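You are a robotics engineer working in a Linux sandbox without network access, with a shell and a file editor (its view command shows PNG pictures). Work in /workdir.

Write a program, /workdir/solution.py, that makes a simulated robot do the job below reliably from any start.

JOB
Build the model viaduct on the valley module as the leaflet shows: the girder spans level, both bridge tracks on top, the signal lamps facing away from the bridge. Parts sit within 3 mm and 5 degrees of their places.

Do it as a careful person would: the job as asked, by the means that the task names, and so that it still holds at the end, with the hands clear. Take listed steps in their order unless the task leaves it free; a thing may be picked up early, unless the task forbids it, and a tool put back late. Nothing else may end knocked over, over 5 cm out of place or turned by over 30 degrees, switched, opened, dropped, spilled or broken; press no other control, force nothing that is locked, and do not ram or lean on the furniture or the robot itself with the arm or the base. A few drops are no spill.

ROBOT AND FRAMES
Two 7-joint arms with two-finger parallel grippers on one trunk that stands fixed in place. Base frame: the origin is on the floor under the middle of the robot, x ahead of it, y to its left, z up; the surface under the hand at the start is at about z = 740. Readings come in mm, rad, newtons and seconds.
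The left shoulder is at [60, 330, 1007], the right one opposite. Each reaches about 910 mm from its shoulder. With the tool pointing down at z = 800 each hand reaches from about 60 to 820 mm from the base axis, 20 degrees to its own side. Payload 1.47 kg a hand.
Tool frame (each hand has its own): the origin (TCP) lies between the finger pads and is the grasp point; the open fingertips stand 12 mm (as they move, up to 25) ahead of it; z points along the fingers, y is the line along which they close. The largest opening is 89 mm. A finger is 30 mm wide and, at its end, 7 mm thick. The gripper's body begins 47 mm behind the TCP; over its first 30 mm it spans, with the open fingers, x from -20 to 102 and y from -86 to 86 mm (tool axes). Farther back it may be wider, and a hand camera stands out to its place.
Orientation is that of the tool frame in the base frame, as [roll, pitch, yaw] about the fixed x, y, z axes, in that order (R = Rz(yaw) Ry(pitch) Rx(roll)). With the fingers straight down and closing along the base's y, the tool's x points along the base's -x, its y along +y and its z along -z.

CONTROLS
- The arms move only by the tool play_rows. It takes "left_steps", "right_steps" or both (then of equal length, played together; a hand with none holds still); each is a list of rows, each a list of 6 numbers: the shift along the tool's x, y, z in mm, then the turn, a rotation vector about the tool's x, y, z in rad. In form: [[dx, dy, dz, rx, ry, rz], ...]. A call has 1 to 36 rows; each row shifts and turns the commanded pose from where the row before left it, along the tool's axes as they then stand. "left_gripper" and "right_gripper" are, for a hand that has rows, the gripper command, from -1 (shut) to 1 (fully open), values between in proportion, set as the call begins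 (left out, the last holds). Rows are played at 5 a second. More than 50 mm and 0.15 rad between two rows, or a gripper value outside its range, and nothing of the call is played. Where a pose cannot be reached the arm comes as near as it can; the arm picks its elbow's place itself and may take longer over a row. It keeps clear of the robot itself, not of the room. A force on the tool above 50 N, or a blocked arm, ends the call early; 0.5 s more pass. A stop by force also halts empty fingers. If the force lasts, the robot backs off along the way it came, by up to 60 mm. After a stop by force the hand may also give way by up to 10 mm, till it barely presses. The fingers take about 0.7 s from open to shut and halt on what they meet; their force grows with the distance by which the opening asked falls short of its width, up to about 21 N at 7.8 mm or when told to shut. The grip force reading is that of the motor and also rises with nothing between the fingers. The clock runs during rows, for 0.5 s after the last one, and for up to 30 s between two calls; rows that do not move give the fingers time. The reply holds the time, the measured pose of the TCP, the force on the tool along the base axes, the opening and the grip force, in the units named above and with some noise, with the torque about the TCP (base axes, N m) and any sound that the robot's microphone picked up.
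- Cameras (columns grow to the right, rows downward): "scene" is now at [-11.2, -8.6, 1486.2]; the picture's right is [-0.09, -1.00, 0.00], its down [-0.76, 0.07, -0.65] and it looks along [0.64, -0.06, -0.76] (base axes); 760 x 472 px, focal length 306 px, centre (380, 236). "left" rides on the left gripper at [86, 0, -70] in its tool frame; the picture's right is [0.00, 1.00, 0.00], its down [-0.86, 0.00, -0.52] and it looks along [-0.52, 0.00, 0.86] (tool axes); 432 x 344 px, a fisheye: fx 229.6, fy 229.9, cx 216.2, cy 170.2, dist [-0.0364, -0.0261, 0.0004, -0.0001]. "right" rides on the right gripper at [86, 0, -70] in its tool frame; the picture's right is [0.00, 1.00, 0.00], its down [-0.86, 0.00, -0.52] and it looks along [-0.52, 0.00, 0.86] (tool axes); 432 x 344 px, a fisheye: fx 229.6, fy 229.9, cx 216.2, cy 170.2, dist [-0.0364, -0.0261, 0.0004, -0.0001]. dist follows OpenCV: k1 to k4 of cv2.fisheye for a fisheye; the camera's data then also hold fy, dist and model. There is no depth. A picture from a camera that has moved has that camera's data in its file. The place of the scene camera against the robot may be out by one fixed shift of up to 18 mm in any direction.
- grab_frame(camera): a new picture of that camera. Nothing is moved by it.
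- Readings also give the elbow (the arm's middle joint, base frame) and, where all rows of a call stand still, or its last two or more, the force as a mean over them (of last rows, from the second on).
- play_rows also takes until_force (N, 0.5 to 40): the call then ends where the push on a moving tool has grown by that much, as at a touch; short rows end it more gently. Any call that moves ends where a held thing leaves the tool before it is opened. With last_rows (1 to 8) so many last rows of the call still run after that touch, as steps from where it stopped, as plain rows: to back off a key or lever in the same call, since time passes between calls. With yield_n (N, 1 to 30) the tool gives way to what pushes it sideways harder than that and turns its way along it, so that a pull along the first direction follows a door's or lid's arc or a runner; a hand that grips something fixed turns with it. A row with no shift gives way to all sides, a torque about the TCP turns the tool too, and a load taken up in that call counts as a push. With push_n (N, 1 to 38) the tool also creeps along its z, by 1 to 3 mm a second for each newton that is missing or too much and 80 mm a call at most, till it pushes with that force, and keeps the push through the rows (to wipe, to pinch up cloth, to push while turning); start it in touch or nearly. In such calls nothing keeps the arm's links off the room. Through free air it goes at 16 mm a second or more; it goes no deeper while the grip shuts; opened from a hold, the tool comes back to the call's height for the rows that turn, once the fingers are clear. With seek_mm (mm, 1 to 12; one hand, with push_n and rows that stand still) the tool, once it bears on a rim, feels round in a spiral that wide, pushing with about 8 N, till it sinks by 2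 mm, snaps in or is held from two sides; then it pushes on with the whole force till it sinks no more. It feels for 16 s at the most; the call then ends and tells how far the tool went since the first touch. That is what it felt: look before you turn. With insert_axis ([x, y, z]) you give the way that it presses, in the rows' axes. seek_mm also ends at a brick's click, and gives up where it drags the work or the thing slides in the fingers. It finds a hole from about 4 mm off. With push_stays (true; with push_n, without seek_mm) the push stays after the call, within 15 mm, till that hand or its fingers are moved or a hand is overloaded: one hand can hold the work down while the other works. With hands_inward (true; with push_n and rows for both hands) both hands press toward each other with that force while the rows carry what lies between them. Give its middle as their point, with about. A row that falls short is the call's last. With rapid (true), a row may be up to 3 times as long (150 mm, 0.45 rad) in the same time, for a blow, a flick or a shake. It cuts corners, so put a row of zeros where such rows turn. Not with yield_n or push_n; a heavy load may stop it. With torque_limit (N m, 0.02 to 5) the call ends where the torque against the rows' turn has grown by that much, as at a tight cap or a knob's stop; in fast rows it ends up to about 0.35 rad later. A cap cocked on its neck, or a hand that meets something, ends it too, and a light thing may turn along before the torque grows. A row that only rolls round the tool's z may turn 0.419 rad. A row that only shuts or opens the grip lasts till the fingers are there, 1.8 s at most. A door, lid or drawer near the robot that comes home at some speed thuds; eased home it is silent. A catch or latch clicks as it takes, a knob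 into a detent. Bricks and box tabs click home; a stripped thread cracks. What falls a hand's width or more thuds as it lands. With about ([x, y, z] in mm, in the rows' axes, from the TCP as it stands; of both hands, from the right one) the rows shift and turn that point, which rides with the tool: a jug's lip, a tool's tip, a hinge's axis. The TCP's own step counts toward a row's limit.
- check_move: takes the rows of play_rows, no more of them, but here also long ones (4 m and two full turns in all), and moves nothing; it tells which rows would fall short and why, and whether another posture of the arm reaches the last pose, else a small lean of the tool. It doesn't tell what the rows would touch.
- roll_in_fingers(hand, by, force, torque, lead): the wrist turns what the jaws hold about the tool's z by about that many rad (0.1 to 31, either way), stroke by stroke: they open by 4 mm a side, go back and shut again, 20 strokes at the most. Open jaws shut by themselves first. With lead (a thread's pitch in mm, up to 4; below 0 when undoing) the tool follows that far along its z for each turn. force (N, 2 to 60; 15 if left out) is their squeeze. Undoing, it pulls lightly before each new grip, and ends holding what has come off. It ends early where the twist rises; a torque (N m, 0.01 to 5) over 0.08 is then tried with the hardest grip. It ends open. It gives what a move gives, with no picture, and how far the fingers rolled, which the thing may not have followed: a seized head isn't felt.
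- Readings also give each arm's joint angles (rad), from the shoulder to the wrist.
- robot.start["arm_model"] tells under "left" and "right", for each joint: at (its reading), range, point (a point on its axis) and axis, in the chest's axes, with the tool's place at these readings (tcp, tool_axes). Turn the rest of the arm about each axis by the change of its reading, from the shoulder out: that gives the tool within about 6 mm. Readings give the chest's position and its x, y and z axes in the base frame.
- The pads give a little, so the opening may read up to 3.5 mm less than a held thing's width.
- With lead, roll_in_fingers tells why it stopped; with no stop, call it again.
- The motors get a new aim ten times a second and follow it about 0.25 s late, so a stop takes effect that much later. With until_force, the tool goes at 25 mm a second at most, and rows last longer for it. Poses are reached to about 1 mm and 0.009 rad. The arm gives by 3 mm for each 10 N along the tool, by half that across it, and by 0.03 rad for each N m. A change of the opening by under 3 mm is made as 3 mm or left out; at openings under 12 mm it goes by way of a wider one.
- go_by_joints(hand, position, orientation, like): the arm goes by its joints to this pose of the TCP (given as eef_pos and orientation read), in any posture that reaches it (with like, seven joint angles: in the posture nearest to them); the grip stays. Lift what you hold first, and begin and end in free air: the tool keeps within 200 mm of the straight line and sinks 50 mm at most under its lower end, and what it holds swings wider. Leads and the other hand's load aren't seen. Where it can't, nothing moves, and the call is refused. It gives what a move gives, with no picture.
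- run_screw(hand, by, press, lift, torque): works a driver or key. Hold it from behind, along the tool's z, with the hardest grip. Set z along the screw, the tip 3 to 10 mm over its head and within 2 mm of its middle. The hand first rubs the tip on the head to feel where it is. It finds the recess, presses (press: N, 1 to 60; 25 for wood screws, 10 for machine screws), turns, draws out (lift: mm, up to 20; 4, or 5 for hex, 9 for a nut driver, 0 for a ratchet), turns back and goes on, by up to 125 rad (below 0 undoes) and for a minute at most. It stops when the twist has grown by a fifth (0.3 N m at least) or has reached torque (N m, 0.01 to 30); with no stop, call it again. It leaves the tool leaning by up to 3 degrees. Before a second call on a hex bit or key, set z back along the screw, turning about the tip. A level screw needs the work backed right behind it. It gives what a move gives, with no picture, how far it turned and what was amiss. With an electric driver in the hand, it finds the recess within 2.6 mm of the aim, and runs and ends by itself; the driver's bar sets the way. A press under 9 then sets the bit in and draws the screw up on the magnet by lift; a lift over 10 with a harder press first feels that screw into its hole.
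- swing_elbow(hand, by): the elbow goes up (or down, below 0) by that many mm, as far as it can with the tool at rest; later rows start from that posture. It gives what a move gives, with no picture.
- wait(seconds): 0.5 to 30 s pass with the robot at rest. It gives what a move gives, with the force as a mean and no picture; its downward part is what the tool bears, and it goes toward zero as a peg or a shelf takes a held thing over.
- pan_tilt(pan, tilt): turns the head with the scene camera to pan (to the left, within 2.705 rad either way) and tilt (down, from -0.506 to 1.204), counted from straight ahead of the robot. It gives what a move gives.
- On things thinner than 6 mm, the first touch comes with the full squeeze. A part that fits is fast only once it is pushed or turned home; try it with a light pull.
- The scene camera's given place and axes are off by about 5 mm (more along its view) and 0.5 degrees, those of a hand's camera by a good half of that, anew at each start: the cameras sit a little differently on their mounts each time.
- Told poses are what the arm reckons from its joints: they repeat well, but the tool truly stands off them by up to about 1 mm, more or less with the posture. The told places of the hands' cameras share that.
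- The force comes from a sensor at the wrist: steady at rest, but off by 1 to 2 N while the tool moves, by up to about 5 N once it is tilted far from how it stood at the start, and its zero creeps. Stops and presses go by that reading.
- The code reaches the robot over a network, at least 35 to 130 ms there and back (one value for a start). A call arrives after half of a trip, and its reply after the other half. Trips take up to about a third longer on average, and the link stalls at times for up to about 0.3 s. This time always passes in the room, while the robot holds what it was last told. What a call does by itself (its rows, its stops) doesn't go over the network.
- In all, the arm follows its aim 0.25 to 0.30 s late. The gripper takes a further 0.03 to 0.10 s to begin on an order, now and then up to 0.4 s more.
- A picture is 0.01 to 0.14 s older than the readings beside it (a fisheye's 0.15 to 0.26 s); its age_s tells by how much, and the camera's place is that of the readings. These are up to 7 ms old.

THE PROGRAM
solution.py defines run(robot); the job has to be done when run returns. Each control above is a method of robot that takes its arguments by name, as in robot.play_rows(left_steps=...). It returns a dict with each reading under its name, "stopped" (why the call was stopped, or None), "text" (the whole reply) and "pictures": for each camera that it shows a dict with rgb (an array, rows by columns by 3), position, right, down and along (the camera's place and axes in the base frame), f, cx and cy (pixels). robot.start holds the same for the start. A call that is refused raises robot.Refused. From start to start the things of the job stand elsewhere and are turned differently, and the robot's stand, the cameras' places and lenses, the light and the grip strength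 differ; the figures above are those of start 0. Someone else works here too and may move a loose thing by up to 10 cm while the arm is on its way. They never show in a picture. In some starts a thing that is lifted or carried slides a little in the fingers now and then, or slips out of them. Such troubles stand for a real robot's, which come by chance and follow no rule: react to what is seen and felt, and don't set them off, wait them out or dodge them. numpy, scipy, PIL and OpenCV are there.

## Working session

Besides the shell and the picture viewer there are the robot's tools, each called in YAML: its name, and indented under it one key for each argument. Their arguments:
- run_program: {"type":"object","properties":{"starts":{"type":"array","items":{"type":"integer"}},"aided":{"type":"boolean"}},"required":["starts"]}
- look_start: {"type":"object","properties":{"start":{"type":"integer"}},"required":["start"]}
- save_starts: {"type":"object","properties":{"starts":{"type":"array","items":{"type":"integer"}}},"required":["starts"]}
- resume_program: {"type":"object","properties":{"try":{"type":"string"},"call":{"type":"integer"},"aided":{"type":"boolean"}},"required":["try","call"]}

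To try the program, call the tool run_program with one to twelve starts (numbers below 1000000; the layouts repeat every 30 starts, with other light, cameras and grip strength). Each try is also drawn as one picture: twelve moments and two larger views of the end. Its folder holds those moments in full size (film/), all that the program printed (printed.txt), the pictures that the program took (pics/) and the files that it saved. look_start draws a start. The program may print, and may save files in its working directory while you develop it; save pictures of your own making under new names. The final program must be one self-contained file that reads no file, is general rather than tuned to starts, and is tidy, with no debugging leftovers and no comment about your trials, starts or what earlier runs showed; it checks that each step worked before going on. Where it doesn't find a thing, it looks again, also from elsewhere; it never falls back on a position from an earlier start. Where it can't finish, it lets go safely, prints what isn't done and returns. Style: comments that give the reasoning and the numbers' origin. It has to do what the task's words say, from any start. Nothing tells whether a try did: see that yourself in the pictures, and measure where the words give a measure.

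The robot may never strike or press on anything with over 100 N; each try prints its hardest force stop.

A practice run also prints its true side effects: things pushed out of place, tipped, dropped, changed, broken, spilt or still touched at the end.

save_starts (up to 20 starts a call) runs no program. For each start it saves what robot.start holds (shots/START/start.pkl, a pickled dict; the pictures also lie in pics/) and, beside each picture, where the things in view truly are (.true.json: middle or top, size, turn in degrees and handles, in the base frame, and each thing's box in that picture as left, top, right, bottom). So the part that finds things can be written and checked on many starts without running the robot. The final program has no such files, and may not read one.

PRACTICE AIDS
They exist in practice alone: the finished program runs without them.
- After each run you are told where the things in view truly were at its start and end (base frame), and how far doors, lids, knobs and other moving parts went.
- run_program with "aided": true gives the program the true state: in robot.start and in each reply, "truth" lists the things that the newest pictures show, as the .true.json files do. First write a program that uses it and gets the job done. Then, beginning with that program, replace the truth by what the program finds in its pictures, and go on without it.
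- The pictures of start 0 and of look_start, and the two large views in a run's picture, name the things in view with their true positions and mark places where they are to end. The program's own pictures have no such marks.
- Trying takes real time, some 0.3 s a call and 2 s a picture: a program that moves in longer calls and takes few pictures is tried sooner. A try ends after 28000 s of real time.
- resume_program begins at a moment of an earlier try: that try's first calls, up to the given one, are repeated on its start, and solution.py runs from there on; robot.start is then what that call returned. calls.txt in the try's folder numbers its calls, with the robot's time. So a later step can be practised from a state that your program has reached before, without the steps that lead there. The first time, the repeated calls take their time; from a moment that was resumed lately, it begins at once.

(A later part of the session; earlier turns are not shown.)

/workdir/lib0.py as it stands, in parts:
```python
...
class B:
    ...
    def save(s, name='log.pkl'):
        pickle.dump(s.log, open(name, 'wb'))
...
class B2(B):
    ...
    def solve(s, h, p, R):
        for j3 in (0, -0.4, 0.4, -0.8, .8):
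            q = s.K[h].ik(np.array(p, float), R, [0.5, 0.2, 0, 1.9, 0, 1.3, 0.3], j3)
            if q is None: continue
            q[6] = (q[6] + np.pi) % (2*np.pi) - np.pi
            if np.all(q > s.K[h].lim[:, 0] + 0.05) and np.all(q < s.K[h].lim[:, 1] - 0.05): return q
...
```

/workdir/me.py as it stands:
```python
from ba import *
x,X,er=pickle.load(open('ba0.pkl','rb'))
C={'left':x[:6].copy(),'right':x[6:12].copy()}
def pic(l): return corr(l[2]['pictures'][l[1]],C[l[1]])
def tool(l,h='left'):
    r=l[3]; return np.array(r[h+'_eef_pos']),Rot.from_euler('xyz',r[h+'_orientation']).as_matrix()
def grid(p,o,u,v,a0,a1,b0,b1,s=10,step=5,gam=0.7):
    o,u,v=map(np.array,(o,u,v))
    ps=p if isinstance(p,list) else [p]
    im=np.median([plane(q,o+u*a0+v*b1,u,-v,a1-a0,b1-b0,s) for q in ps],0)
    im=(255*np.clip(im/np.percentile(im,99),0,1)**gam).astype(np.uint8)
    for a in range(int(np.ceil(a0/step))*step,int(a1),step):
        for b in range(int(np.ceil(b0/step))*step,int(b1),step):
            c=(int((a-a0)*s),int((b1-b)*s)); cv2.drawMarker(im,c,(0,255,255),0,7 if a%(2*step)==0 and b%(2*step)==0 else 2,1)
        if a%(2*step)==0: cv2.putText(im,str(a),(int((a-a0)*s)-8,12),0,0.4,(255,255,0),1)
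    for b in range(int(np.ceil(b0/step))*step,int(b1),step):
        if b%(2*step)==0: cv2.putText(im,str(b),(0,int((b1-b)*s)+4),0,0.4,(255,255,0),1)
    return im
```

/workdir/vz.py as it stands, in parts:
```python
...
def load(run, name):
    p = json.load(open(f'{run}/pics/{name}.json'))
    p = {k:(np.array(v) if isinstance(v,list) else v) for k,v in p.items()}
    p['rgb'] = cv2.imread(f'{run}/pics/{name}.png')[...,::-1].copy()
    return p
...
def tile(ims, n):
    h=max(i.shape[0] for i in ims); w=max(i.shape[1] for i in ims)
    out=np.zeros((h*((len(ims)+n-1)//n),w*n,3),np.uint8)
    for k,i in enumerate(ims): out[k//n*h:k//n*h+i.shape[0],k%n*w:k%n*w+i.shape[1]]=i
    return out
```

View /workdir/v/a.png

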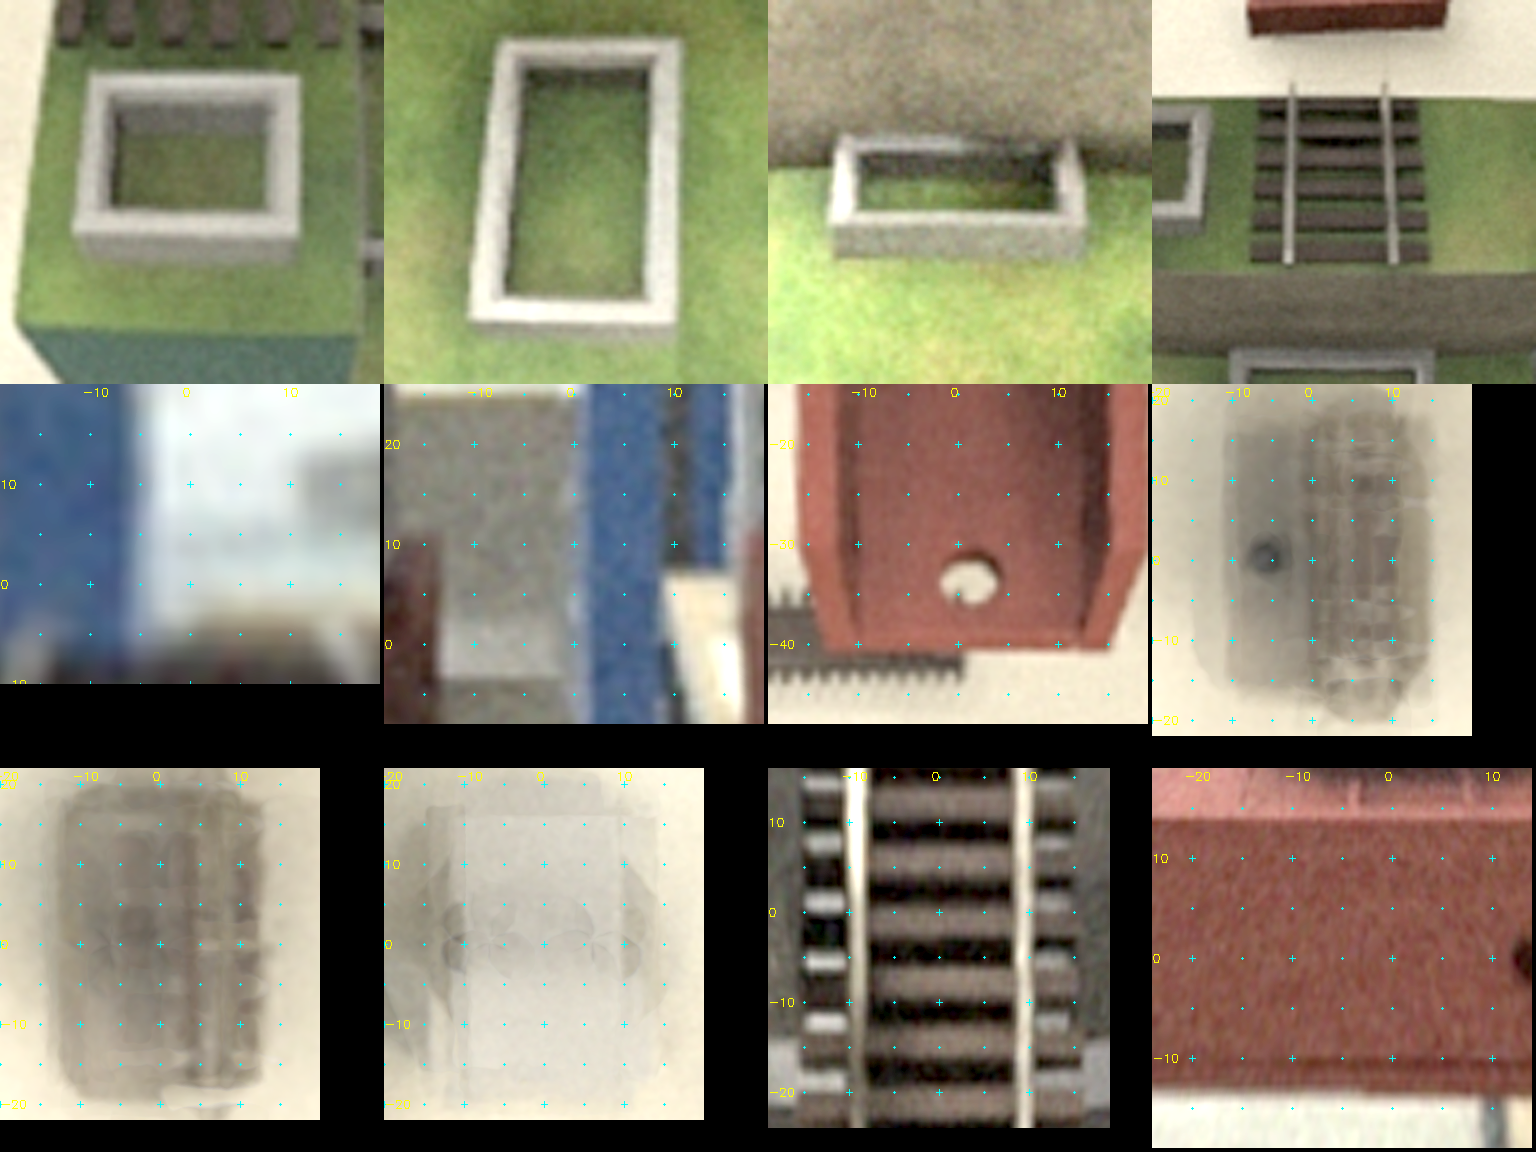

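```bash
cd /workdir; echo "for h in C: C[h][:3]+=3.0*np.array([0,-0.5166,0.8562])" >> me.py; python3 - <<'E'
from me import *
L=pickle.load(open('runs/007_start0/log.pkl','rb'))
L5=pickle.load(open('runs/005_start0/log.pkl','rb'))
ims=[]
p,R=tool(L[74]); ims.append(grid(pic(L[74]),p+R@[158,0,24.8],R[:,1],-R[:,2],-19,19,-10,20,s=10))
p,R=tool(L[88]); ims.append(grid(pic(L[88]),p+R@[-18.5,0,33.5],R[:,1],-R[:,2],-19,19,-8,26,s=10))
p,R=tool(L5[36]); ims.append(grid(pic(L5[36]),p+R@[0,0,28.9],R[:,1],-R[:,0],-19,19,-48,-14,s=10))
p,R=tool(L[92]); ims.append(grid(pic(L[92]),p+R@[0,0,33.5],R[:,0],R[:,1],-24,14,-19,19,s=10))
ims.append(grid([pic(L[i]) for i in range(12,18)],[480,254,796],[np.cos(np.radians(-146)),np.sin(np.radians(-146)),0],[-np.sin(np.radians(-146)),np.cos(np.radians(-146)),0],-20,20,-22,22,s=8))
ims.append(grid([pic(L[i]) for i in range(12,18)],[480,254,779],[np.cos(np.radians(-146)),np.sin(np.radians(-146)),0],[-np.sin(np.radians(-146)),np.cos(np.radians(-146)),0],-20,20,-22,22,s=8))
a=np.radians(159)
ims.append(grid([pic(L[i]) for i in range(48,54)],[542,171,837],[np.cos(a),np.sin(a),0],[-np.sin(a),np.cos(a),0],-20,20,-22,22,s=8))
p,R=tool(L[71]); ims.append(grid(pic(L[71]),p+R@[0,0,17.5],R[:,1],-R[:,0],-19,19,-24,16,s=9))
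for i in (18,19,37,81):
    ims.append(big(pic(L[i]),2.6,(143,40,289,180)))
save('a',tile(ims,4))
E
```

```text
(no output)
```

View /workdir/v/a.png

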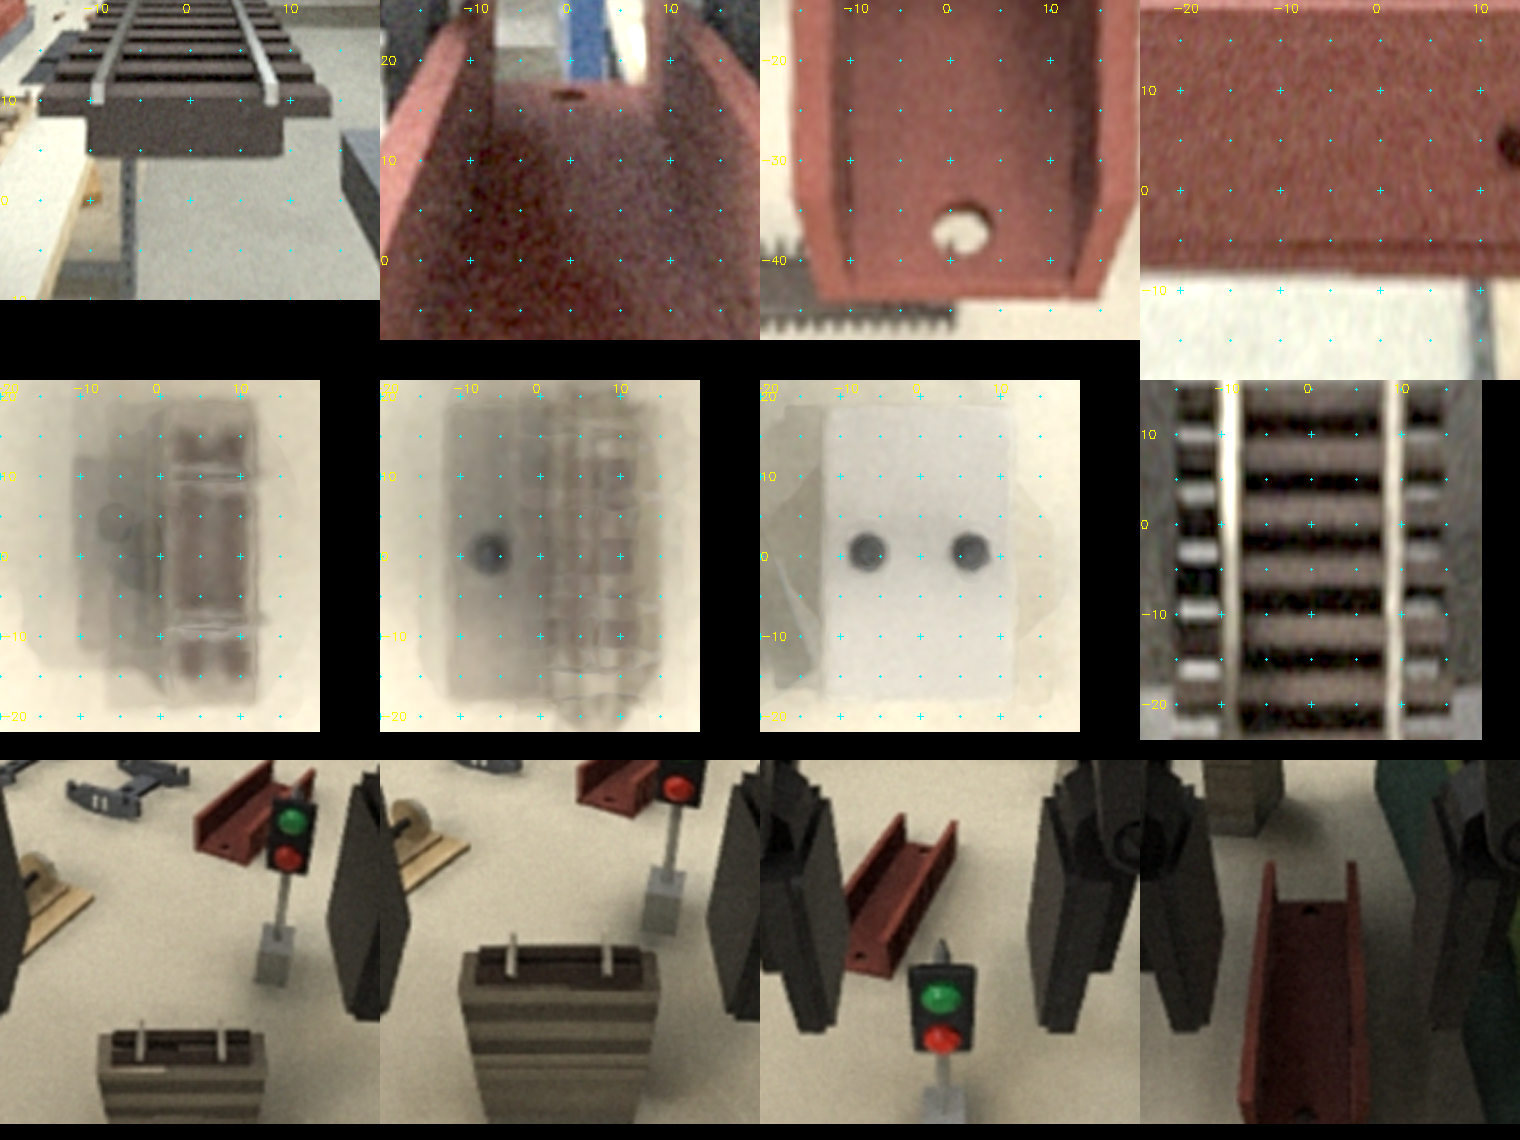

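```bash
cd /workdir; python3 - <<'E'
from me import *
L6=pickle.load(open('runs/006_start0/log.pkl','rb'))
L4=pickle.load(open('runs/004_start0/log.pkl','rb'))
sc=L6[-1][2]['pictures']['scene']
im=grid(sc,[647,-40,740],[0,-1,0],[1,0,0],-760,760,-240,420,s=1,step=50,gam=1)
M=[l for l in L6 if l[0] in('mod 0',)]
ps=[pic(l) for l in L6 if l[0] in ('mod 0','mod 45')]
def near(y0): return [p for p in ps if p['position'][0]<560]
im2=grid([pic(M[0]),pic(M[5]),pic(M[11])][:1],[597,-40,740],[0,-1,0],[0,0,1],-240,-20,-10,145,s=3.45,step=10)
im3=grid([pic(M[11])],[597,-40,740],[0,-1,0],[0,0,1],-60,160,-10,145,s=3.45,step=10)
save('a',np.vstack([im[:,:1518],np.hstack([im2,im3])]))
E
```

```text
(no output)
```

View /workdir/v/a.png

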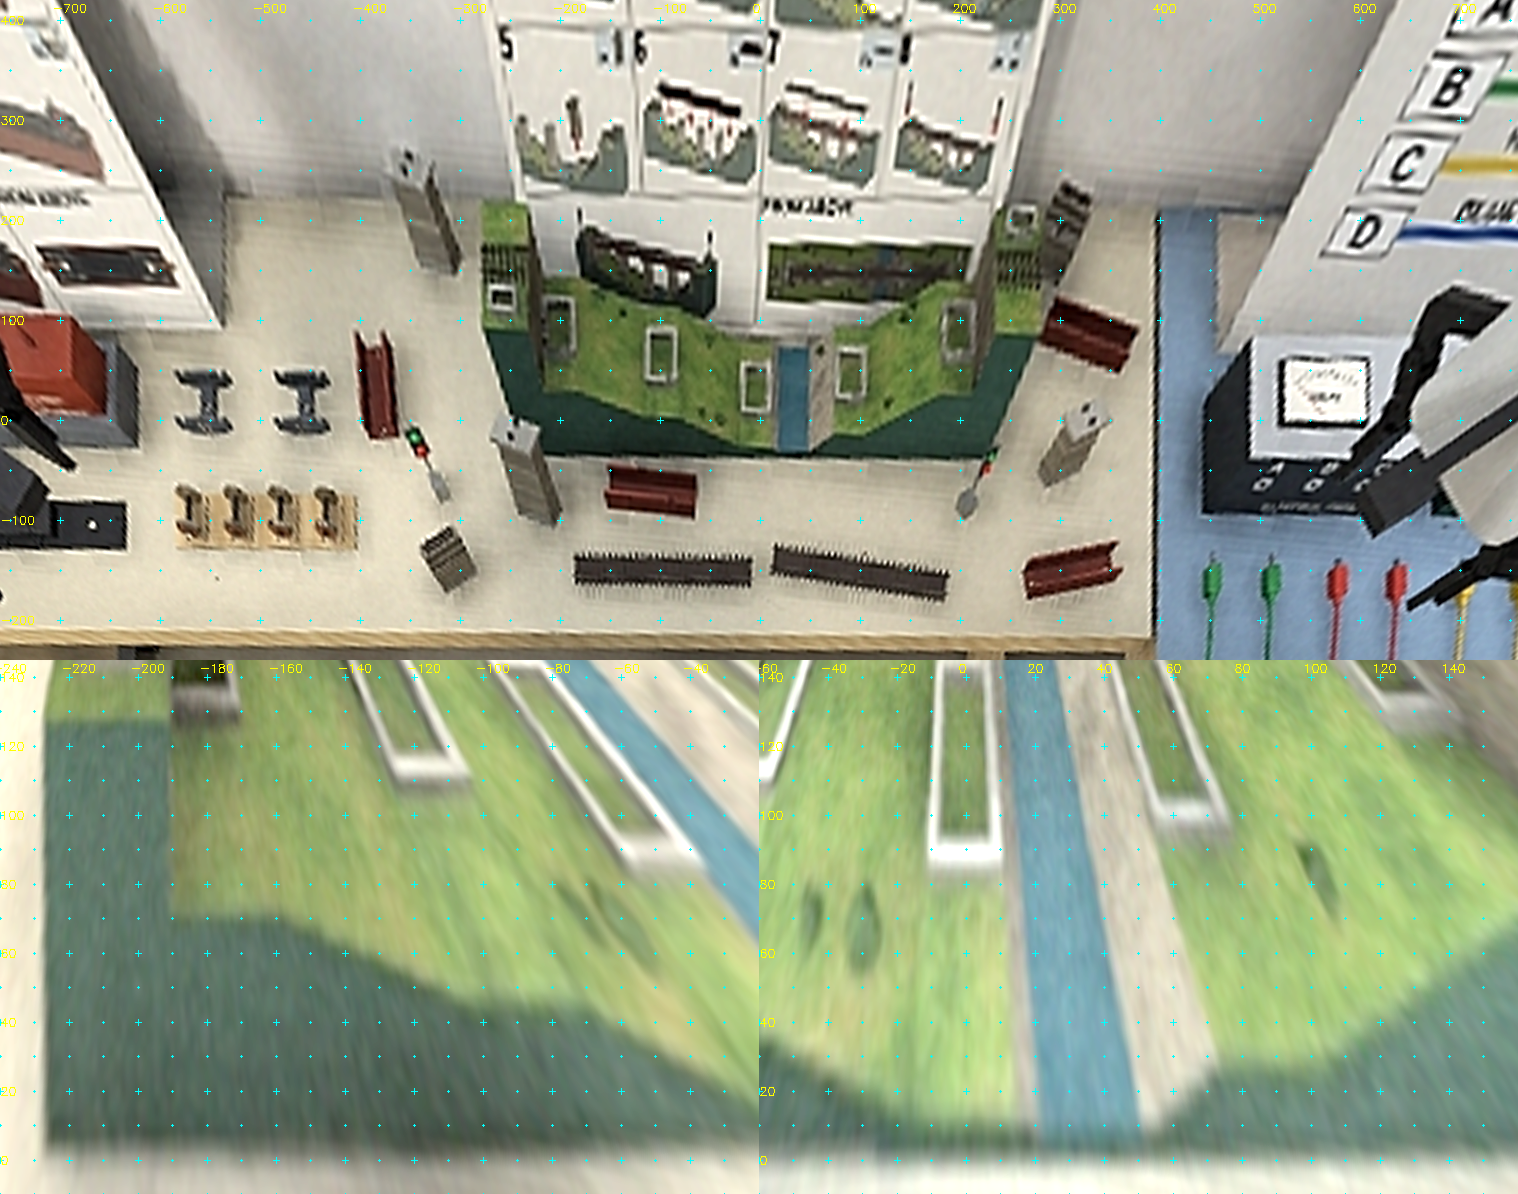

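```bash
mkdir -p /workdir/src; cd /workdir; cat > src/a_geom.py <<'E'
import itertools

import cv2
import numpy as np
from scipy.spatial.transform import Rotation


# ---------------------------------------------------------------- rigid poses (4 x 4, mm)

def pose(shift=(0, 0, 0), turn=(0, 0, 0)):
    """A pose from a shift and a rotation vector."""
    T = np.eye(4)
    T[:3, :3] = cv2.Rodrigues(np.array(turn, float))[0]
    T[:3, 3] = shift
    return T


def turn_x(degrees):
    return pose(turn=(np.radians(degrees), 0, 0))


def turn_y(degrees):
    return pose(turn=(0, np.radians(degrees), 0))


def turn_z(degrees):
    return pose(turn=(0, 0, np.radians(degrees)))


def inv(T):
    out = np.eye(4)
    out[:3, :3] = T[:3, :3].T
    out[:3, 3] = -T[:3, :3].T @ T[:3, 3]
    return out


def apply(T, points):
    return np.asarray(points) @ T[:3, :3].T + T[:3, 3]


def shifted(T, shift):
    """T moved along the base's axes."""
    return pose(shift) @ T


def nudged(T, twist):
    """T moved by a shift and a rotation vector along its own axes."""
    return T @ pose(twist[:3], twist[3:6])


def turn_of(T):
    return Rotation.from_matrix(T[:3, :3]).as_rotvec()


def gap(A, B):
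    """How far two poses are apart, in mm and degrees."""
    D = inv(A) @ B
    return np.linalg.norm(D[:3, 3]), np.degrees(np.linalg.norm(turn_of(D)))


def unit(v):
    return v / np.linalg.norm(v, axis=-1, keepdims=True)


# ---------------------------------------------------------------- shapes made of convex blocks

FACES = ((0, 1, 3, 2), (4, 5, 7, 6), (0, 1, 5, 4), (2, 3, 7, 6), (0, 2, 6, 4), (1, 3, 7, 5))


def block(x, y, z, top_x=None, top_y=None):
    """The eight corners of a box, or of a tapered one if its top has other limits."""
    x, y = [(-a, a) if np.isscalar(a) else a for a in (x, y)]
    top_x, top_y = [low if a is None else (-a, a) if np.isscalar(a) else a for a, low in ((top_x, x), (top_y, y))]
    return np.array([((x, top_x)[k][i], (y, top_y)[k][j], z[k]) for i, j, k in itertools.product((0, 1), repeat=3)], float)


def ring(x, y, z):
    """The four sides of a level rectangle."""
    c = block(x, y, (z, z))[[0, 2, 6, 4]]
    return list(zip(c, np.roll(c, 1, axis=0)))


def spread(length, spacing):
    """Evenly spread fractions of a length, clear of its ends."""
    n = max(1, round(length / spacing))
    return (np.arange(n) + 0.5) / n


class Solid:
    """A union of convex blocks, for telling what it hides and how near things come to it."""

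    def __init__(self, blocks):
        self.blocks = np.array(blocks, float)
        faces = self.blocks[:, FACES]
        normals = unit(np.cross(faces[:, :, 2] - faces[:, :, 0], faces[:, :, 3] - faces[:, :, 1]))
        outward = faces.mean(2) - self.blocks.mean(1)[:, None]
        self.normals = normals * np.sign((normals * outward).sum(-1))[..., None]
        self.offsets = (self.normals * faces.mean(2)).sum(-1)

    def heights(self, points):
        """How far points lie outside each face of each block: faces by blocks by points."""
        flat = self.normals.transpose(1, 0, 2).reshape(-1, 3) @ np.transpose(points) - self.offsets.T.reshape(-1, 1)
        return flat.reshape(6, len(self.blocks), -1)

    def distance(self, points):
        """Distance from the surface, below 0 inside; off a corner it errs on the near side."""
        return self.heights(points).max(0).min(0)

    def hides(self, eye, points, grow):
        """Whether the lines from the eye to the points pass through the solid grown by so many mm."""
        start, end = self.heights([eye]) - grow, self.heights(points) - grow
        with np.errstate(divide='ignore', invalid='ignore'):
            cross = start / (start - end)
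        enter = np.where(start > 0, np.where(end < 0, cross, 2), 0).max(0)
        leave = np.where((start <= 0) & (end > 0), cross, 1).min(0)
        return (enter < leave).any(0)

    def skin(self, spacing):
        """Points on the open surface, with their normals, the areas they stand for and their blocks."""
        rows = []
        for b, corners in enumerate(self.blocks):
            for face, normal in zip(corners[FACES, :], self.normals[b]):
                a, c = np.linalg.norm(face[1] - face[0]), np.linalg.norm(face[3] - face[0])
                s, t = [g.reshape(-1, 1) for g in np.meshgrid(spread(a, spacing), spread(c, spacing))]
                points = (face[0] * (1 - s) + face[1] * s) * (1 - t) + (face[3] * (1 - s) + face[2] * s) * t
                rows.append(np.c_[points, np.tile([*normal, a * c / len(s), b], (len(s), 1))])
        rows = np.concatenate(rows)
        rows = rows[self.distance(rows[:, :3] + 0.3 * rows[:, 3:6]) > 0.1]
        return rows[:, :3], rows[:, 3:6], rows[:, 6], rows[:, 7].astype(int)

    def cloud(self, spacing):
        """Points on the faces, edges and corners, for testing clearance."""
        points = [self.skin(spacing)[0], self.blocks.reshape(-1, 3)]
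        for corners in self.blocks:
            for i, j, _, _ in EDGES:
                points.append(corners[i] + np.outer(spread(np.linalg.norm(corners[j] - corners[i]), spacing),
                                                    corners[j] - corners[i]))
        points = np.concatenate(points)
        return points[self.distance(points) > -0.2]


# Each edge of a block: its two corners and the two faces that meet there.
EDGES = [(*sorted(set(FACES[a]) & set(FACES[b])), a, b)
         for a, b in itertools.combinations(range(6), 2) if set(FACES[a]) & set(FACES[b])]


class Shape(Solid):
    """A solid with short pieces of the edges that a camera can make out on it.

    Of the blocks listed in `sharp` every open edge counts, of those in `outlined` only what is an
    outline from the eye (dark or thin things show no inner edges); `lines` are further edges.
    """

    def __init__(self, blocks, sharp=(), outlined=(), lines=(), spacing=4.0):
        super().__init__(blocks)
        rows = []

        def add(a, b, first, second, outline):
            length = np.linalg.norm(b - a)
            for s in spread(length, spacing):
                rows.append([*(a + s * (b - a)), *((b - a) / length * min(length, spacing)), *first, *second, outline])

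        for b in (*sharp, *outlined):
            for i, j, first, second in EDGES:
                add(self.blocks[b, i], self.blocks[b, j], self.normals[b, first], self.normals[b, second], b in outlined)
        if rows:
            # An edge against which another block lies, on either of its faces, is not open.
            r = np.array(rows)
            across = 0.3 * (r[:, 6:9] - r[:, 9:12])
            rows = list(r[(self.distance(r[:, :3] + across) > 0) & (self.distance(r[:, :3] - across) > 0)])
        for a, b in lines:
            add(np.array(a, float), np.array(b, float), (0, 0, 0), (0, 0, 0), False)
        rows = np.array(rows)
        self.points, self.pieces = rows[:, :3], rows[:, 3:6]
        self.sides, self.outline_only = rows[:, 6:12].reshape(-1, 2, 3), rows[:, 12] > 0

    def facing(self, eye):
        """Which pieces of edge the shape itself lets an eye see."""
        toward = (self.sides * (eye - self.points)[:, None]).sum(-1)
        seen = (toward.max(1) >= 0) & (~self.outline_only | (toward.min(1) < 0))
        return seen & ~self.hides(eye, self.points, -0.25)
E
cat > src/c_view.py <<'E'


# ---------------------------------------------------------------- pictures and edge fitting

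class View:
    """One picture with its camera's lens and place."""

    def __init__(self, picture):
        self.rgb = picture['rgb'].astype(np.float32)
        self.focal = np.array([picture['f'], picture.get('fy', picture['f'])])
        self.centre = np.array([picture['cx'], picture['cy']])
        self.dist = picture.get('dist') if picture.get('model') == 'fisheye' else None
        axes = np.transpose([picture['right'], picture['down'], picture['along']])
        self.told = pose(picture['position'], Rotation.from_matrix(axes).as_rotvec())
        self.place = self.told
        self.in_front = []      # the robot's own solids with their poses
        smooth = cv2.GaussianBlur(self.rgb, (0, 0), 0.6)
        self.slopes = [cv2.Scharr(smooth, -1, dx, 1 - dx) / 32 for dx in (1, 0)]
        # Most of a picture is plain, so the lower slopes in its middle tell its grain.
        self.grain = max(0.5, np.percentile(np.linalg.norm(self.slopes[0][40:-60, 90:-90], axis=2), 30))

    def pixels(self, points):
        """Where points given in the camera's axes lie in the picture."""
        side, depth = points[..., :2], points[..., 2:]
        if self.dist is None:
            return self.centre + self.focal * side / np.maximum(depth, 1.0)
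        radius = np.hypot(side[..., :1], side[..., 1:]) + 1e-9
        angle = np.arctan2(radius, depth)
        bent = np.minimum(angle, 1.2) ** 2
        k = self.dist
        return self.centre + self.focal * side * (angle / radius * (1 + bent * (k[0] + bent * (k[1] + bent * (k[2] + bent * k[3])))))

    def project(self, points):
        return self.pixels(apply(inv(self.place), points))

    def covers(self, pixels, margin=4):
        """Whether pixels lie in the picture; a fisheye's goes black 222 px from its centre."""
        inside = ((pixels > margin) & (pixels < np.array(self.rgb.shape[1::-1]) - 1 - margin)).all(-1)
        if self.dist is not None:
            inside &= np.linalg.norm(pixels - self.centre, axis=-1) < 212 - margin
        return inside

    def sees(self, points, others=()):
        """Whether points lie in the picture with none of the robot or the other solids before them."""
        seen = self.covers(self.project(points))
        for (solid, where), grow in [(s, 1.5) for s in self.in_front] + [(s, -0.25) for s in others]:
            if seen.any():
                back = inv(where)
                seen[seen] = ~solid.hides(apply(back, self.place[:3, 3]), apply(back, points[seen]), grow)
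        return seen


def sample(image, pixels):
    """Reads an image between its pixels."""
    flat = np.asarray(pixels, np.float32).reshape(-1, 2)
    grid = np.resize(flat, (-(-len(flat) // 512), 512, 2))     # remap takes rows of under 32767
    values = cv2.remap(image, grid, None, cv2.INTER_LINEAR, borderMode=cv2.BORDER_REPLICATE)
    return values.reshape(-1, *image.shape[2:])[:len(flat)].reshape(*np.shape(pixels)[:-1], *image.shape[2:])


class Sighting:
    """The edges of one shape in one picture. `relative` turns fit parameters into its pose in the camera's axes."""

    def __init__(self, view, shape, where, relative, others=(), keep=None):
        self.view, self.relative = view, relative
        seen = shape.facing(apply(inv(where), view.place[:3, 3]))
        if keep is not None:
            seen &= keep
        seen[seen] = view.sees(apply(where, shape.points[seen]), others)
        self.points, self.pieces = shape.points[seen], shape.pieces[seen]

    def pixels(self, x, points=None):
        return self.view.pixels(apply(self.relative(x), self.points if points is None else points))

    def contrast(self, x, steps):
        """The change of colour across each piece at steps along its normal, in units of the grain."""
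        at = self.pixels(x)
        along = self.pixels(x, self.points + self.pieces / 2) - self.pixels(x, self.points - self.pieces / 2)
        normal = unit(along[:, ::-1] * (1, -1) + 1e-9)
        grid = (at[:, None, None] + normal[:, None, None] * steps[:, None, None]
                + along[:, None, None] * np.array([-1 / 3, 0, 1 / 3])[:, None])
        across = sum(sample(self.view.slopes[i], grid).mean(2) * normal[:, i, None, None] for i in (0, 1))
        return at, normal, np.linalg.norm(across, axis=-1) / self.view.grain

    def match(self, x, reach):
        """For each piece the likeliest edge within reach: its normal, its line's offset and a weight."""
        steps = np.arange(-reach - 0.5, reach + 0.75, 0.5)
        at, normal, strength = self.contrast(x, steps)
        before, middle, after = strength[:, :-2], strength[:, 1:-1], strength[:, 2:]
        peaks = np.sqrt(middle) * ((middle >= before) & (middle > after))
        best = np.argmax(peaks * np.exp(-(steps[1:-1] / reach) ** 2), axis=1)
        pick = np.arange(len(at)), best
        offset = steps[1:-1][best] + 0.25 * (before - after)[pick] / np.minimum((before - 2 * middle + after)[pick], -1e-6)
        power = peaks[pick] ** 8
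        # Grain alone gives peaks of about 1.5, so the weight is a half at 3.
        return normal, (at * normal).sum(1) + np.clip(offset, -reach, reach), power / (power + 3.0 ** 4)

    def support(self, x):
        """For each piece how well an edge in the picture bears it out, from 0 to 1."""
        if not len(self.points):
            return np.zeros(0)
        normal, line, weight = self.match(x, 1.5)
        return weight * np.exp(-((self.pixels(x) * normal).sum(1) - line) ** 2 / 1.5)


def fit(sightings, doubt, reaches, start=None):
    """Finds the parameters that lay the shapes' edges on the pictures' edges.

    Each parameter is expected within its `doubt` of zero. Edges are sought within each of the
    `reaches` (px) in turn. Returns the parameters, their standard errors and the mean support.
    """
    doubt = np.array(doubt, float)
    x = np.zeros(len(doubt)) if start is None else np.array(start, float)
    sightings = [s for s in sightings if len(s.points)]
    if not sightings:
        return x, doubt, 0.0
    for reach in reaches:
        matches = [s.match(x, reach) for s in sightings]
        weight = np.concatenate([m[2] for m in matches])

        def misses(at):
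            return np.concatenate([(s.pixels(at) * m[0]).sum(1) - m[1] for s, m in zip(sightings, matches)])

        miss = misses(x)
        slope = np.transpose([(misses(x + d) - miss) / 1e-3 for d in np.diag(doubt * 1e-3)])
        step = np.zeros(len(x))
        for _ in range(4):
            # Neighbouring pieces err alike, so each counts as good to 0.7 px though it reads finer.
            w = weight / (1 + ((miss + slope @ step) / (0.4 * reach)) ** 2) ** 2 / 0.7 ** 2
            normal = slope.T @ (slope * w[:, None]) + np.eye(len(x))
            step = -np.linalg.solve(normal, slope.T @ (w * miss) + x / doubt)
        x = x + step * doubt
    support = np.concatenate([s.support(x) for s in sightings]).mean()
    return x, np.sqrt(np.diag(np.linalg.inv(normal))) * doubt, support
E
cat > dims.py <<'E'
# offline: refine dimensions with the edge fitter
import pickle
exec(open('src/a_geom.py').read()); exec(open('src/c_view.py').read())
import vz
def tool_of(r,h): return pose(r[h+'_eef_pos'],Rotation.from_euler('xyz',r[h+'_orientation']).as_rotvec())
def rough_hand(w):
    b=[block((-22,22),60,(-150,-45))]
    for s in (1,-1): b+= [block(17,sorted((s*w/2,s*(w/2+13))),(-40,25)),block(17,sorted((s*w/2,s*(w/2+42))),(-70,-22))]
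    return Solid(b)
def mkview(l):
    v=View(l[2]['pictures'][l[1]]); v.hand=l[1]; v.tool=tool_of(l[3],l[1]); v.in_front=[(rough_hand(l[3][l[1]+'_width']),v.tool)]; v.l=l
    return v
def draw(v,sights,x,s=3):
    im=cv2.resize(v.rgb.astype(np.uint8),None,fx=s,fy=s,interpolation=cv2.INTER_CUBIC)
    for g in sights:
        if g.view is v and len(g.points):
            for p,q in zip(g.pixels(x),g.support(x)): cv2.circle(im,tuple(((p+.5)*s*16).astype(int)),20,(int(255*(1-q)),int(255*q),255*0),-1,cv2.LINE_AA,4)
    return im[::-1,::-1]
class DimSight(Sighting):
    def __init__(s,view,mk,d0,sl,where,rel,others=()):
        sh=mk(d0); seen=sh.facing(apply(inv(where),view.place[:3,3])); seen[seen]=view.sees(apply(where,sh.points[seen]),others)
        s.view=view; s.relative=rel; s.points=sh.points[seen]; s.pieces=sh.pieces[seen]; s.D=mk.D[:,seen]; s.sl=sl
    def pixels(s,x,points=None):
        P=(s.points if points is None else points)+np.tensordot(x[s.sl],s.D,1)
        return s.view.pixels(apply(s.relative(x),P))
def prep(mk,d0):
    base=mk(d0); D=[]
    for k in d0:
        d=dict(d0); d[k]+=1e-4; D.append((mk(d).points-base.points)/1e-4)
    f=lambda d: base
    f.D=np.array(D); return f
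E
cat > dims_mod.py <<'E'
exec(open('dims.py').read())
def module(d):
    prof=[(d['L'],d['bank']),(d['wall'],d['bank']),(d['wall'],d['fa']),(d['k1'],d['fa']),(d['k2'],d['fs']),(d['k3'],d['fs']),(d['k4'],d['ft']),(-14,d['ft']),(-20,d['riv']),(-52,d['riv']),(-d['k3'],d['fm']),(-d['k2'],d['fm']),(-d['k1'],d['fa']),(-d['wall'],d['fa']),(-d['wall'],d['bank']),(-d['L'],d['bank'])]
    W=d['W']; B=[];E=[]
    for (y0,z0),(y1,z1) in zip(prof,prof[1:]):
        if y0!=y1:
            b=block(W,(y1,y0),(0,z0)); b[[1,5],2]=z1; B.append(b)
        E+=[((s*W,y0,z0),(s*W,y1,z1)) for s in (-1,1)]
    E+=[((-W,s*d[k],d['bank']),(W,s*d[k],d['bank'])) for s in (1,-1) for k in ('L','wall')]
    E+=[((a*W,s*d['L'],0),(a*W,s*d['L'],d['bank'])) for s in (1,-1) for a in (1,-1)]
    E+=ring(W,d['L'],d['z0'])
    S=[(0,d['ya'],d['fa'],0),(0,d['yp'],d['fs'],0),(0,0,d['ft'],0),(0,-d['yp'],d['fm'],0),(0,-d['ya'],d['fa'],0),(-d['sx'],d['sy'],d['bank'],1),(d['sx'],-d['sy'],d['bank'],1)]
    for x,y,z,k in S:
        ox,oy,ix,iy,h,hi=[d[n+str(k)] for n in ('ox','oy','ix','iy','h','hi')]
        E+=ring((x-ox,x+ox),(y-oy,y+oy),z+h)+ring((x-ox,x+ox),(y-oy,y+oy),z+d['foot'])+ring((x-ix,x+ix),(y-iy,y+iy),z+hi)
        for s in (1,-1):
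            B+=[block(sorted((x+s*ix,x+s*ox)),(y-oy,y+oy),(z,z+hi)),block((x-ox,x+ox),sorted((y+s*iy,y+s*oy)),(z,z+hi))]
    return Shape(B,lines=E,spacing=4.03)
d0=dict(L=228,bank=126,wall=190,fa=71,fs=45,ft=13,fm=29,riv=8,k1=158,k2=106,k3=70,k4=18,W=50,z0=0,ya=175.5,yp=88,sx=33,sy=208.5,ox0=23.5,oy0=14.5,ix0=19.5,iy0=10.5,h0=11,hi0=9,ox1=9.8,oy1=11.8,ix1=6.5,iy1=8.5,h1=10,hi1=8,foot=0)
L=[l for l in pickle.load(open('runs/006_start0/log.pkl','rb')) if l[0].startswith('mod')]
V=[mkview(l) for l in L]
x0=pickle.load(open('ba0.pkl','rb'))[0][:12].copy()
for i in (0,6): x0[i:i+3]+=3*np.array([0,-.5166,.8562])
M=pose((647,-40,740)); n=len(d0)
for rnd in range(2):
    mk=prep(module,d0); S=[]
    for i,v in enumerate(V):
        h=6*(v.hand=='right'); v.place=nudged(v.told,x0[h:h+6])
        def rel(x,v=v,h=h,i=i): return inv(nudged(v.told,x0[h:h+6]+x[h:h+6]+x[18+n+6*i:][:6]))@nudged(M,x[12:18])
        S.append(DimSight(v,mk,d0,slice(18,18+n),M,rel))
    doubt=[2,2,2,.003,.003,.003]*2+[2,2,.001,1e-5,1e-5,.005]+[2 if k not in('z0',) else .02 for k in d0]+[.3,.3,.3,.001,.001,.001]*len(V)
    x,sd,sup=fit(S,doubt,[2.5,1.5,1.5] if rnd==0 else [1.5,1.5])
    d0={k:d0[k]+x[18+i] for i,k in enumerate(d0)}; x0=x0+x[:12]; M=nudged(M,x[12:18])
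    print(sup,np.round(x0,4),np.round(M[:3,3],2),turn_of(M)); print({k:round(float(v),2) for k,v in d0.items()})
pickle.dump(x0,open('cal0.pkl','wb'))
vz.save('a',vz.tile([draw(V[i],S,x,2)[40:,60:-60] for i in (1,3,10,24)],2))
E
time python3 dims_mod.py
```

```text
0.874099910527701 [-2.3496e+00 -8.1330e-01  1.0733e+00  8.0000e-04  1.7000e-03 -5.8000e-03
 -3.0840e-01 -2.1239e+00  7.2371e+00  2.1000e-03  3.4000e-03 -2.4000e-03] [646.66 -39.95 740.  ] [ 2.80567045e-07 -1.28540557e-07 -1.06682292e-04]
{'L': 227.16, 'bank': 127.47, 'wall': 190.1, 'fa': 71.48, 'fs': 45.69, 'ft': 13.83, 'fm': 29.62, 'riv': 8.6, 'k1': 159.84, 'k2': 102.88, 'k3': 72.78, 'k4': 15.52, 'W': 49.77, 'z0': -0.0, 'ya': 175.23, 'yp': 87.62, 'sx': 32.86, 'sy': 208.19, 'ox0': 23.5, 'oy0': 14.56, 'ix0': 19.45, 'iy0': 10.3, 'h0': 9.02, 'hi0': 7.81, 'ox1': 9.52, 'oy1': 11.45, 'ix1': 6.3, 'iy1': 8.31, 'h1': 7.98, 'hi1': 7.19, 'foot': 0.35}
0.8741939542065683 [-2.3601e+00 -8.0690e-01  1.0608e+00  8.0000e-04  1.7000e-03 -5.8000e-03
 -3.1030e-01 -2.1112e+00  7.2291e+00  2.1000e-03  3.4000e-03 -2.5000e-03] [646.66 -39.95 740.  ] [ 5.39208853e-07 -2.57143446e-07 -7.82473365e-05]
{'L': 227.14, 'bank': 127.51, 'wall': 190.1, 'fa': 71.51, 'fs': 45.71, 'ft': 13.85, 'fm': 29.64, 'riv': 8.61, 'k1': 159.94, 'k2': 102.82, 'k3': 72.96, 'k4': 15.34, 'W': 49.77, 'z0': -0.0, 'ya': 175.22, 'yp': 87.61, 'sx': 32.86, 'sy': 208.18, 'ox0': 23.5, 'oy0': 14.56, 'ix0': 19.45, 'iy0': 10.3, 'h0': 9.02, 'hi0': 7.8, 'ox1': 9.52, 'oy1': 11.45, 'ix1': 6.3, 'iy1': 8.3, 'h1': 7.97, 'hi1': 7.17, 'foot': 0.35}
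real	0m12.187s
user	0m13.522s
sys	0m0.480s
```

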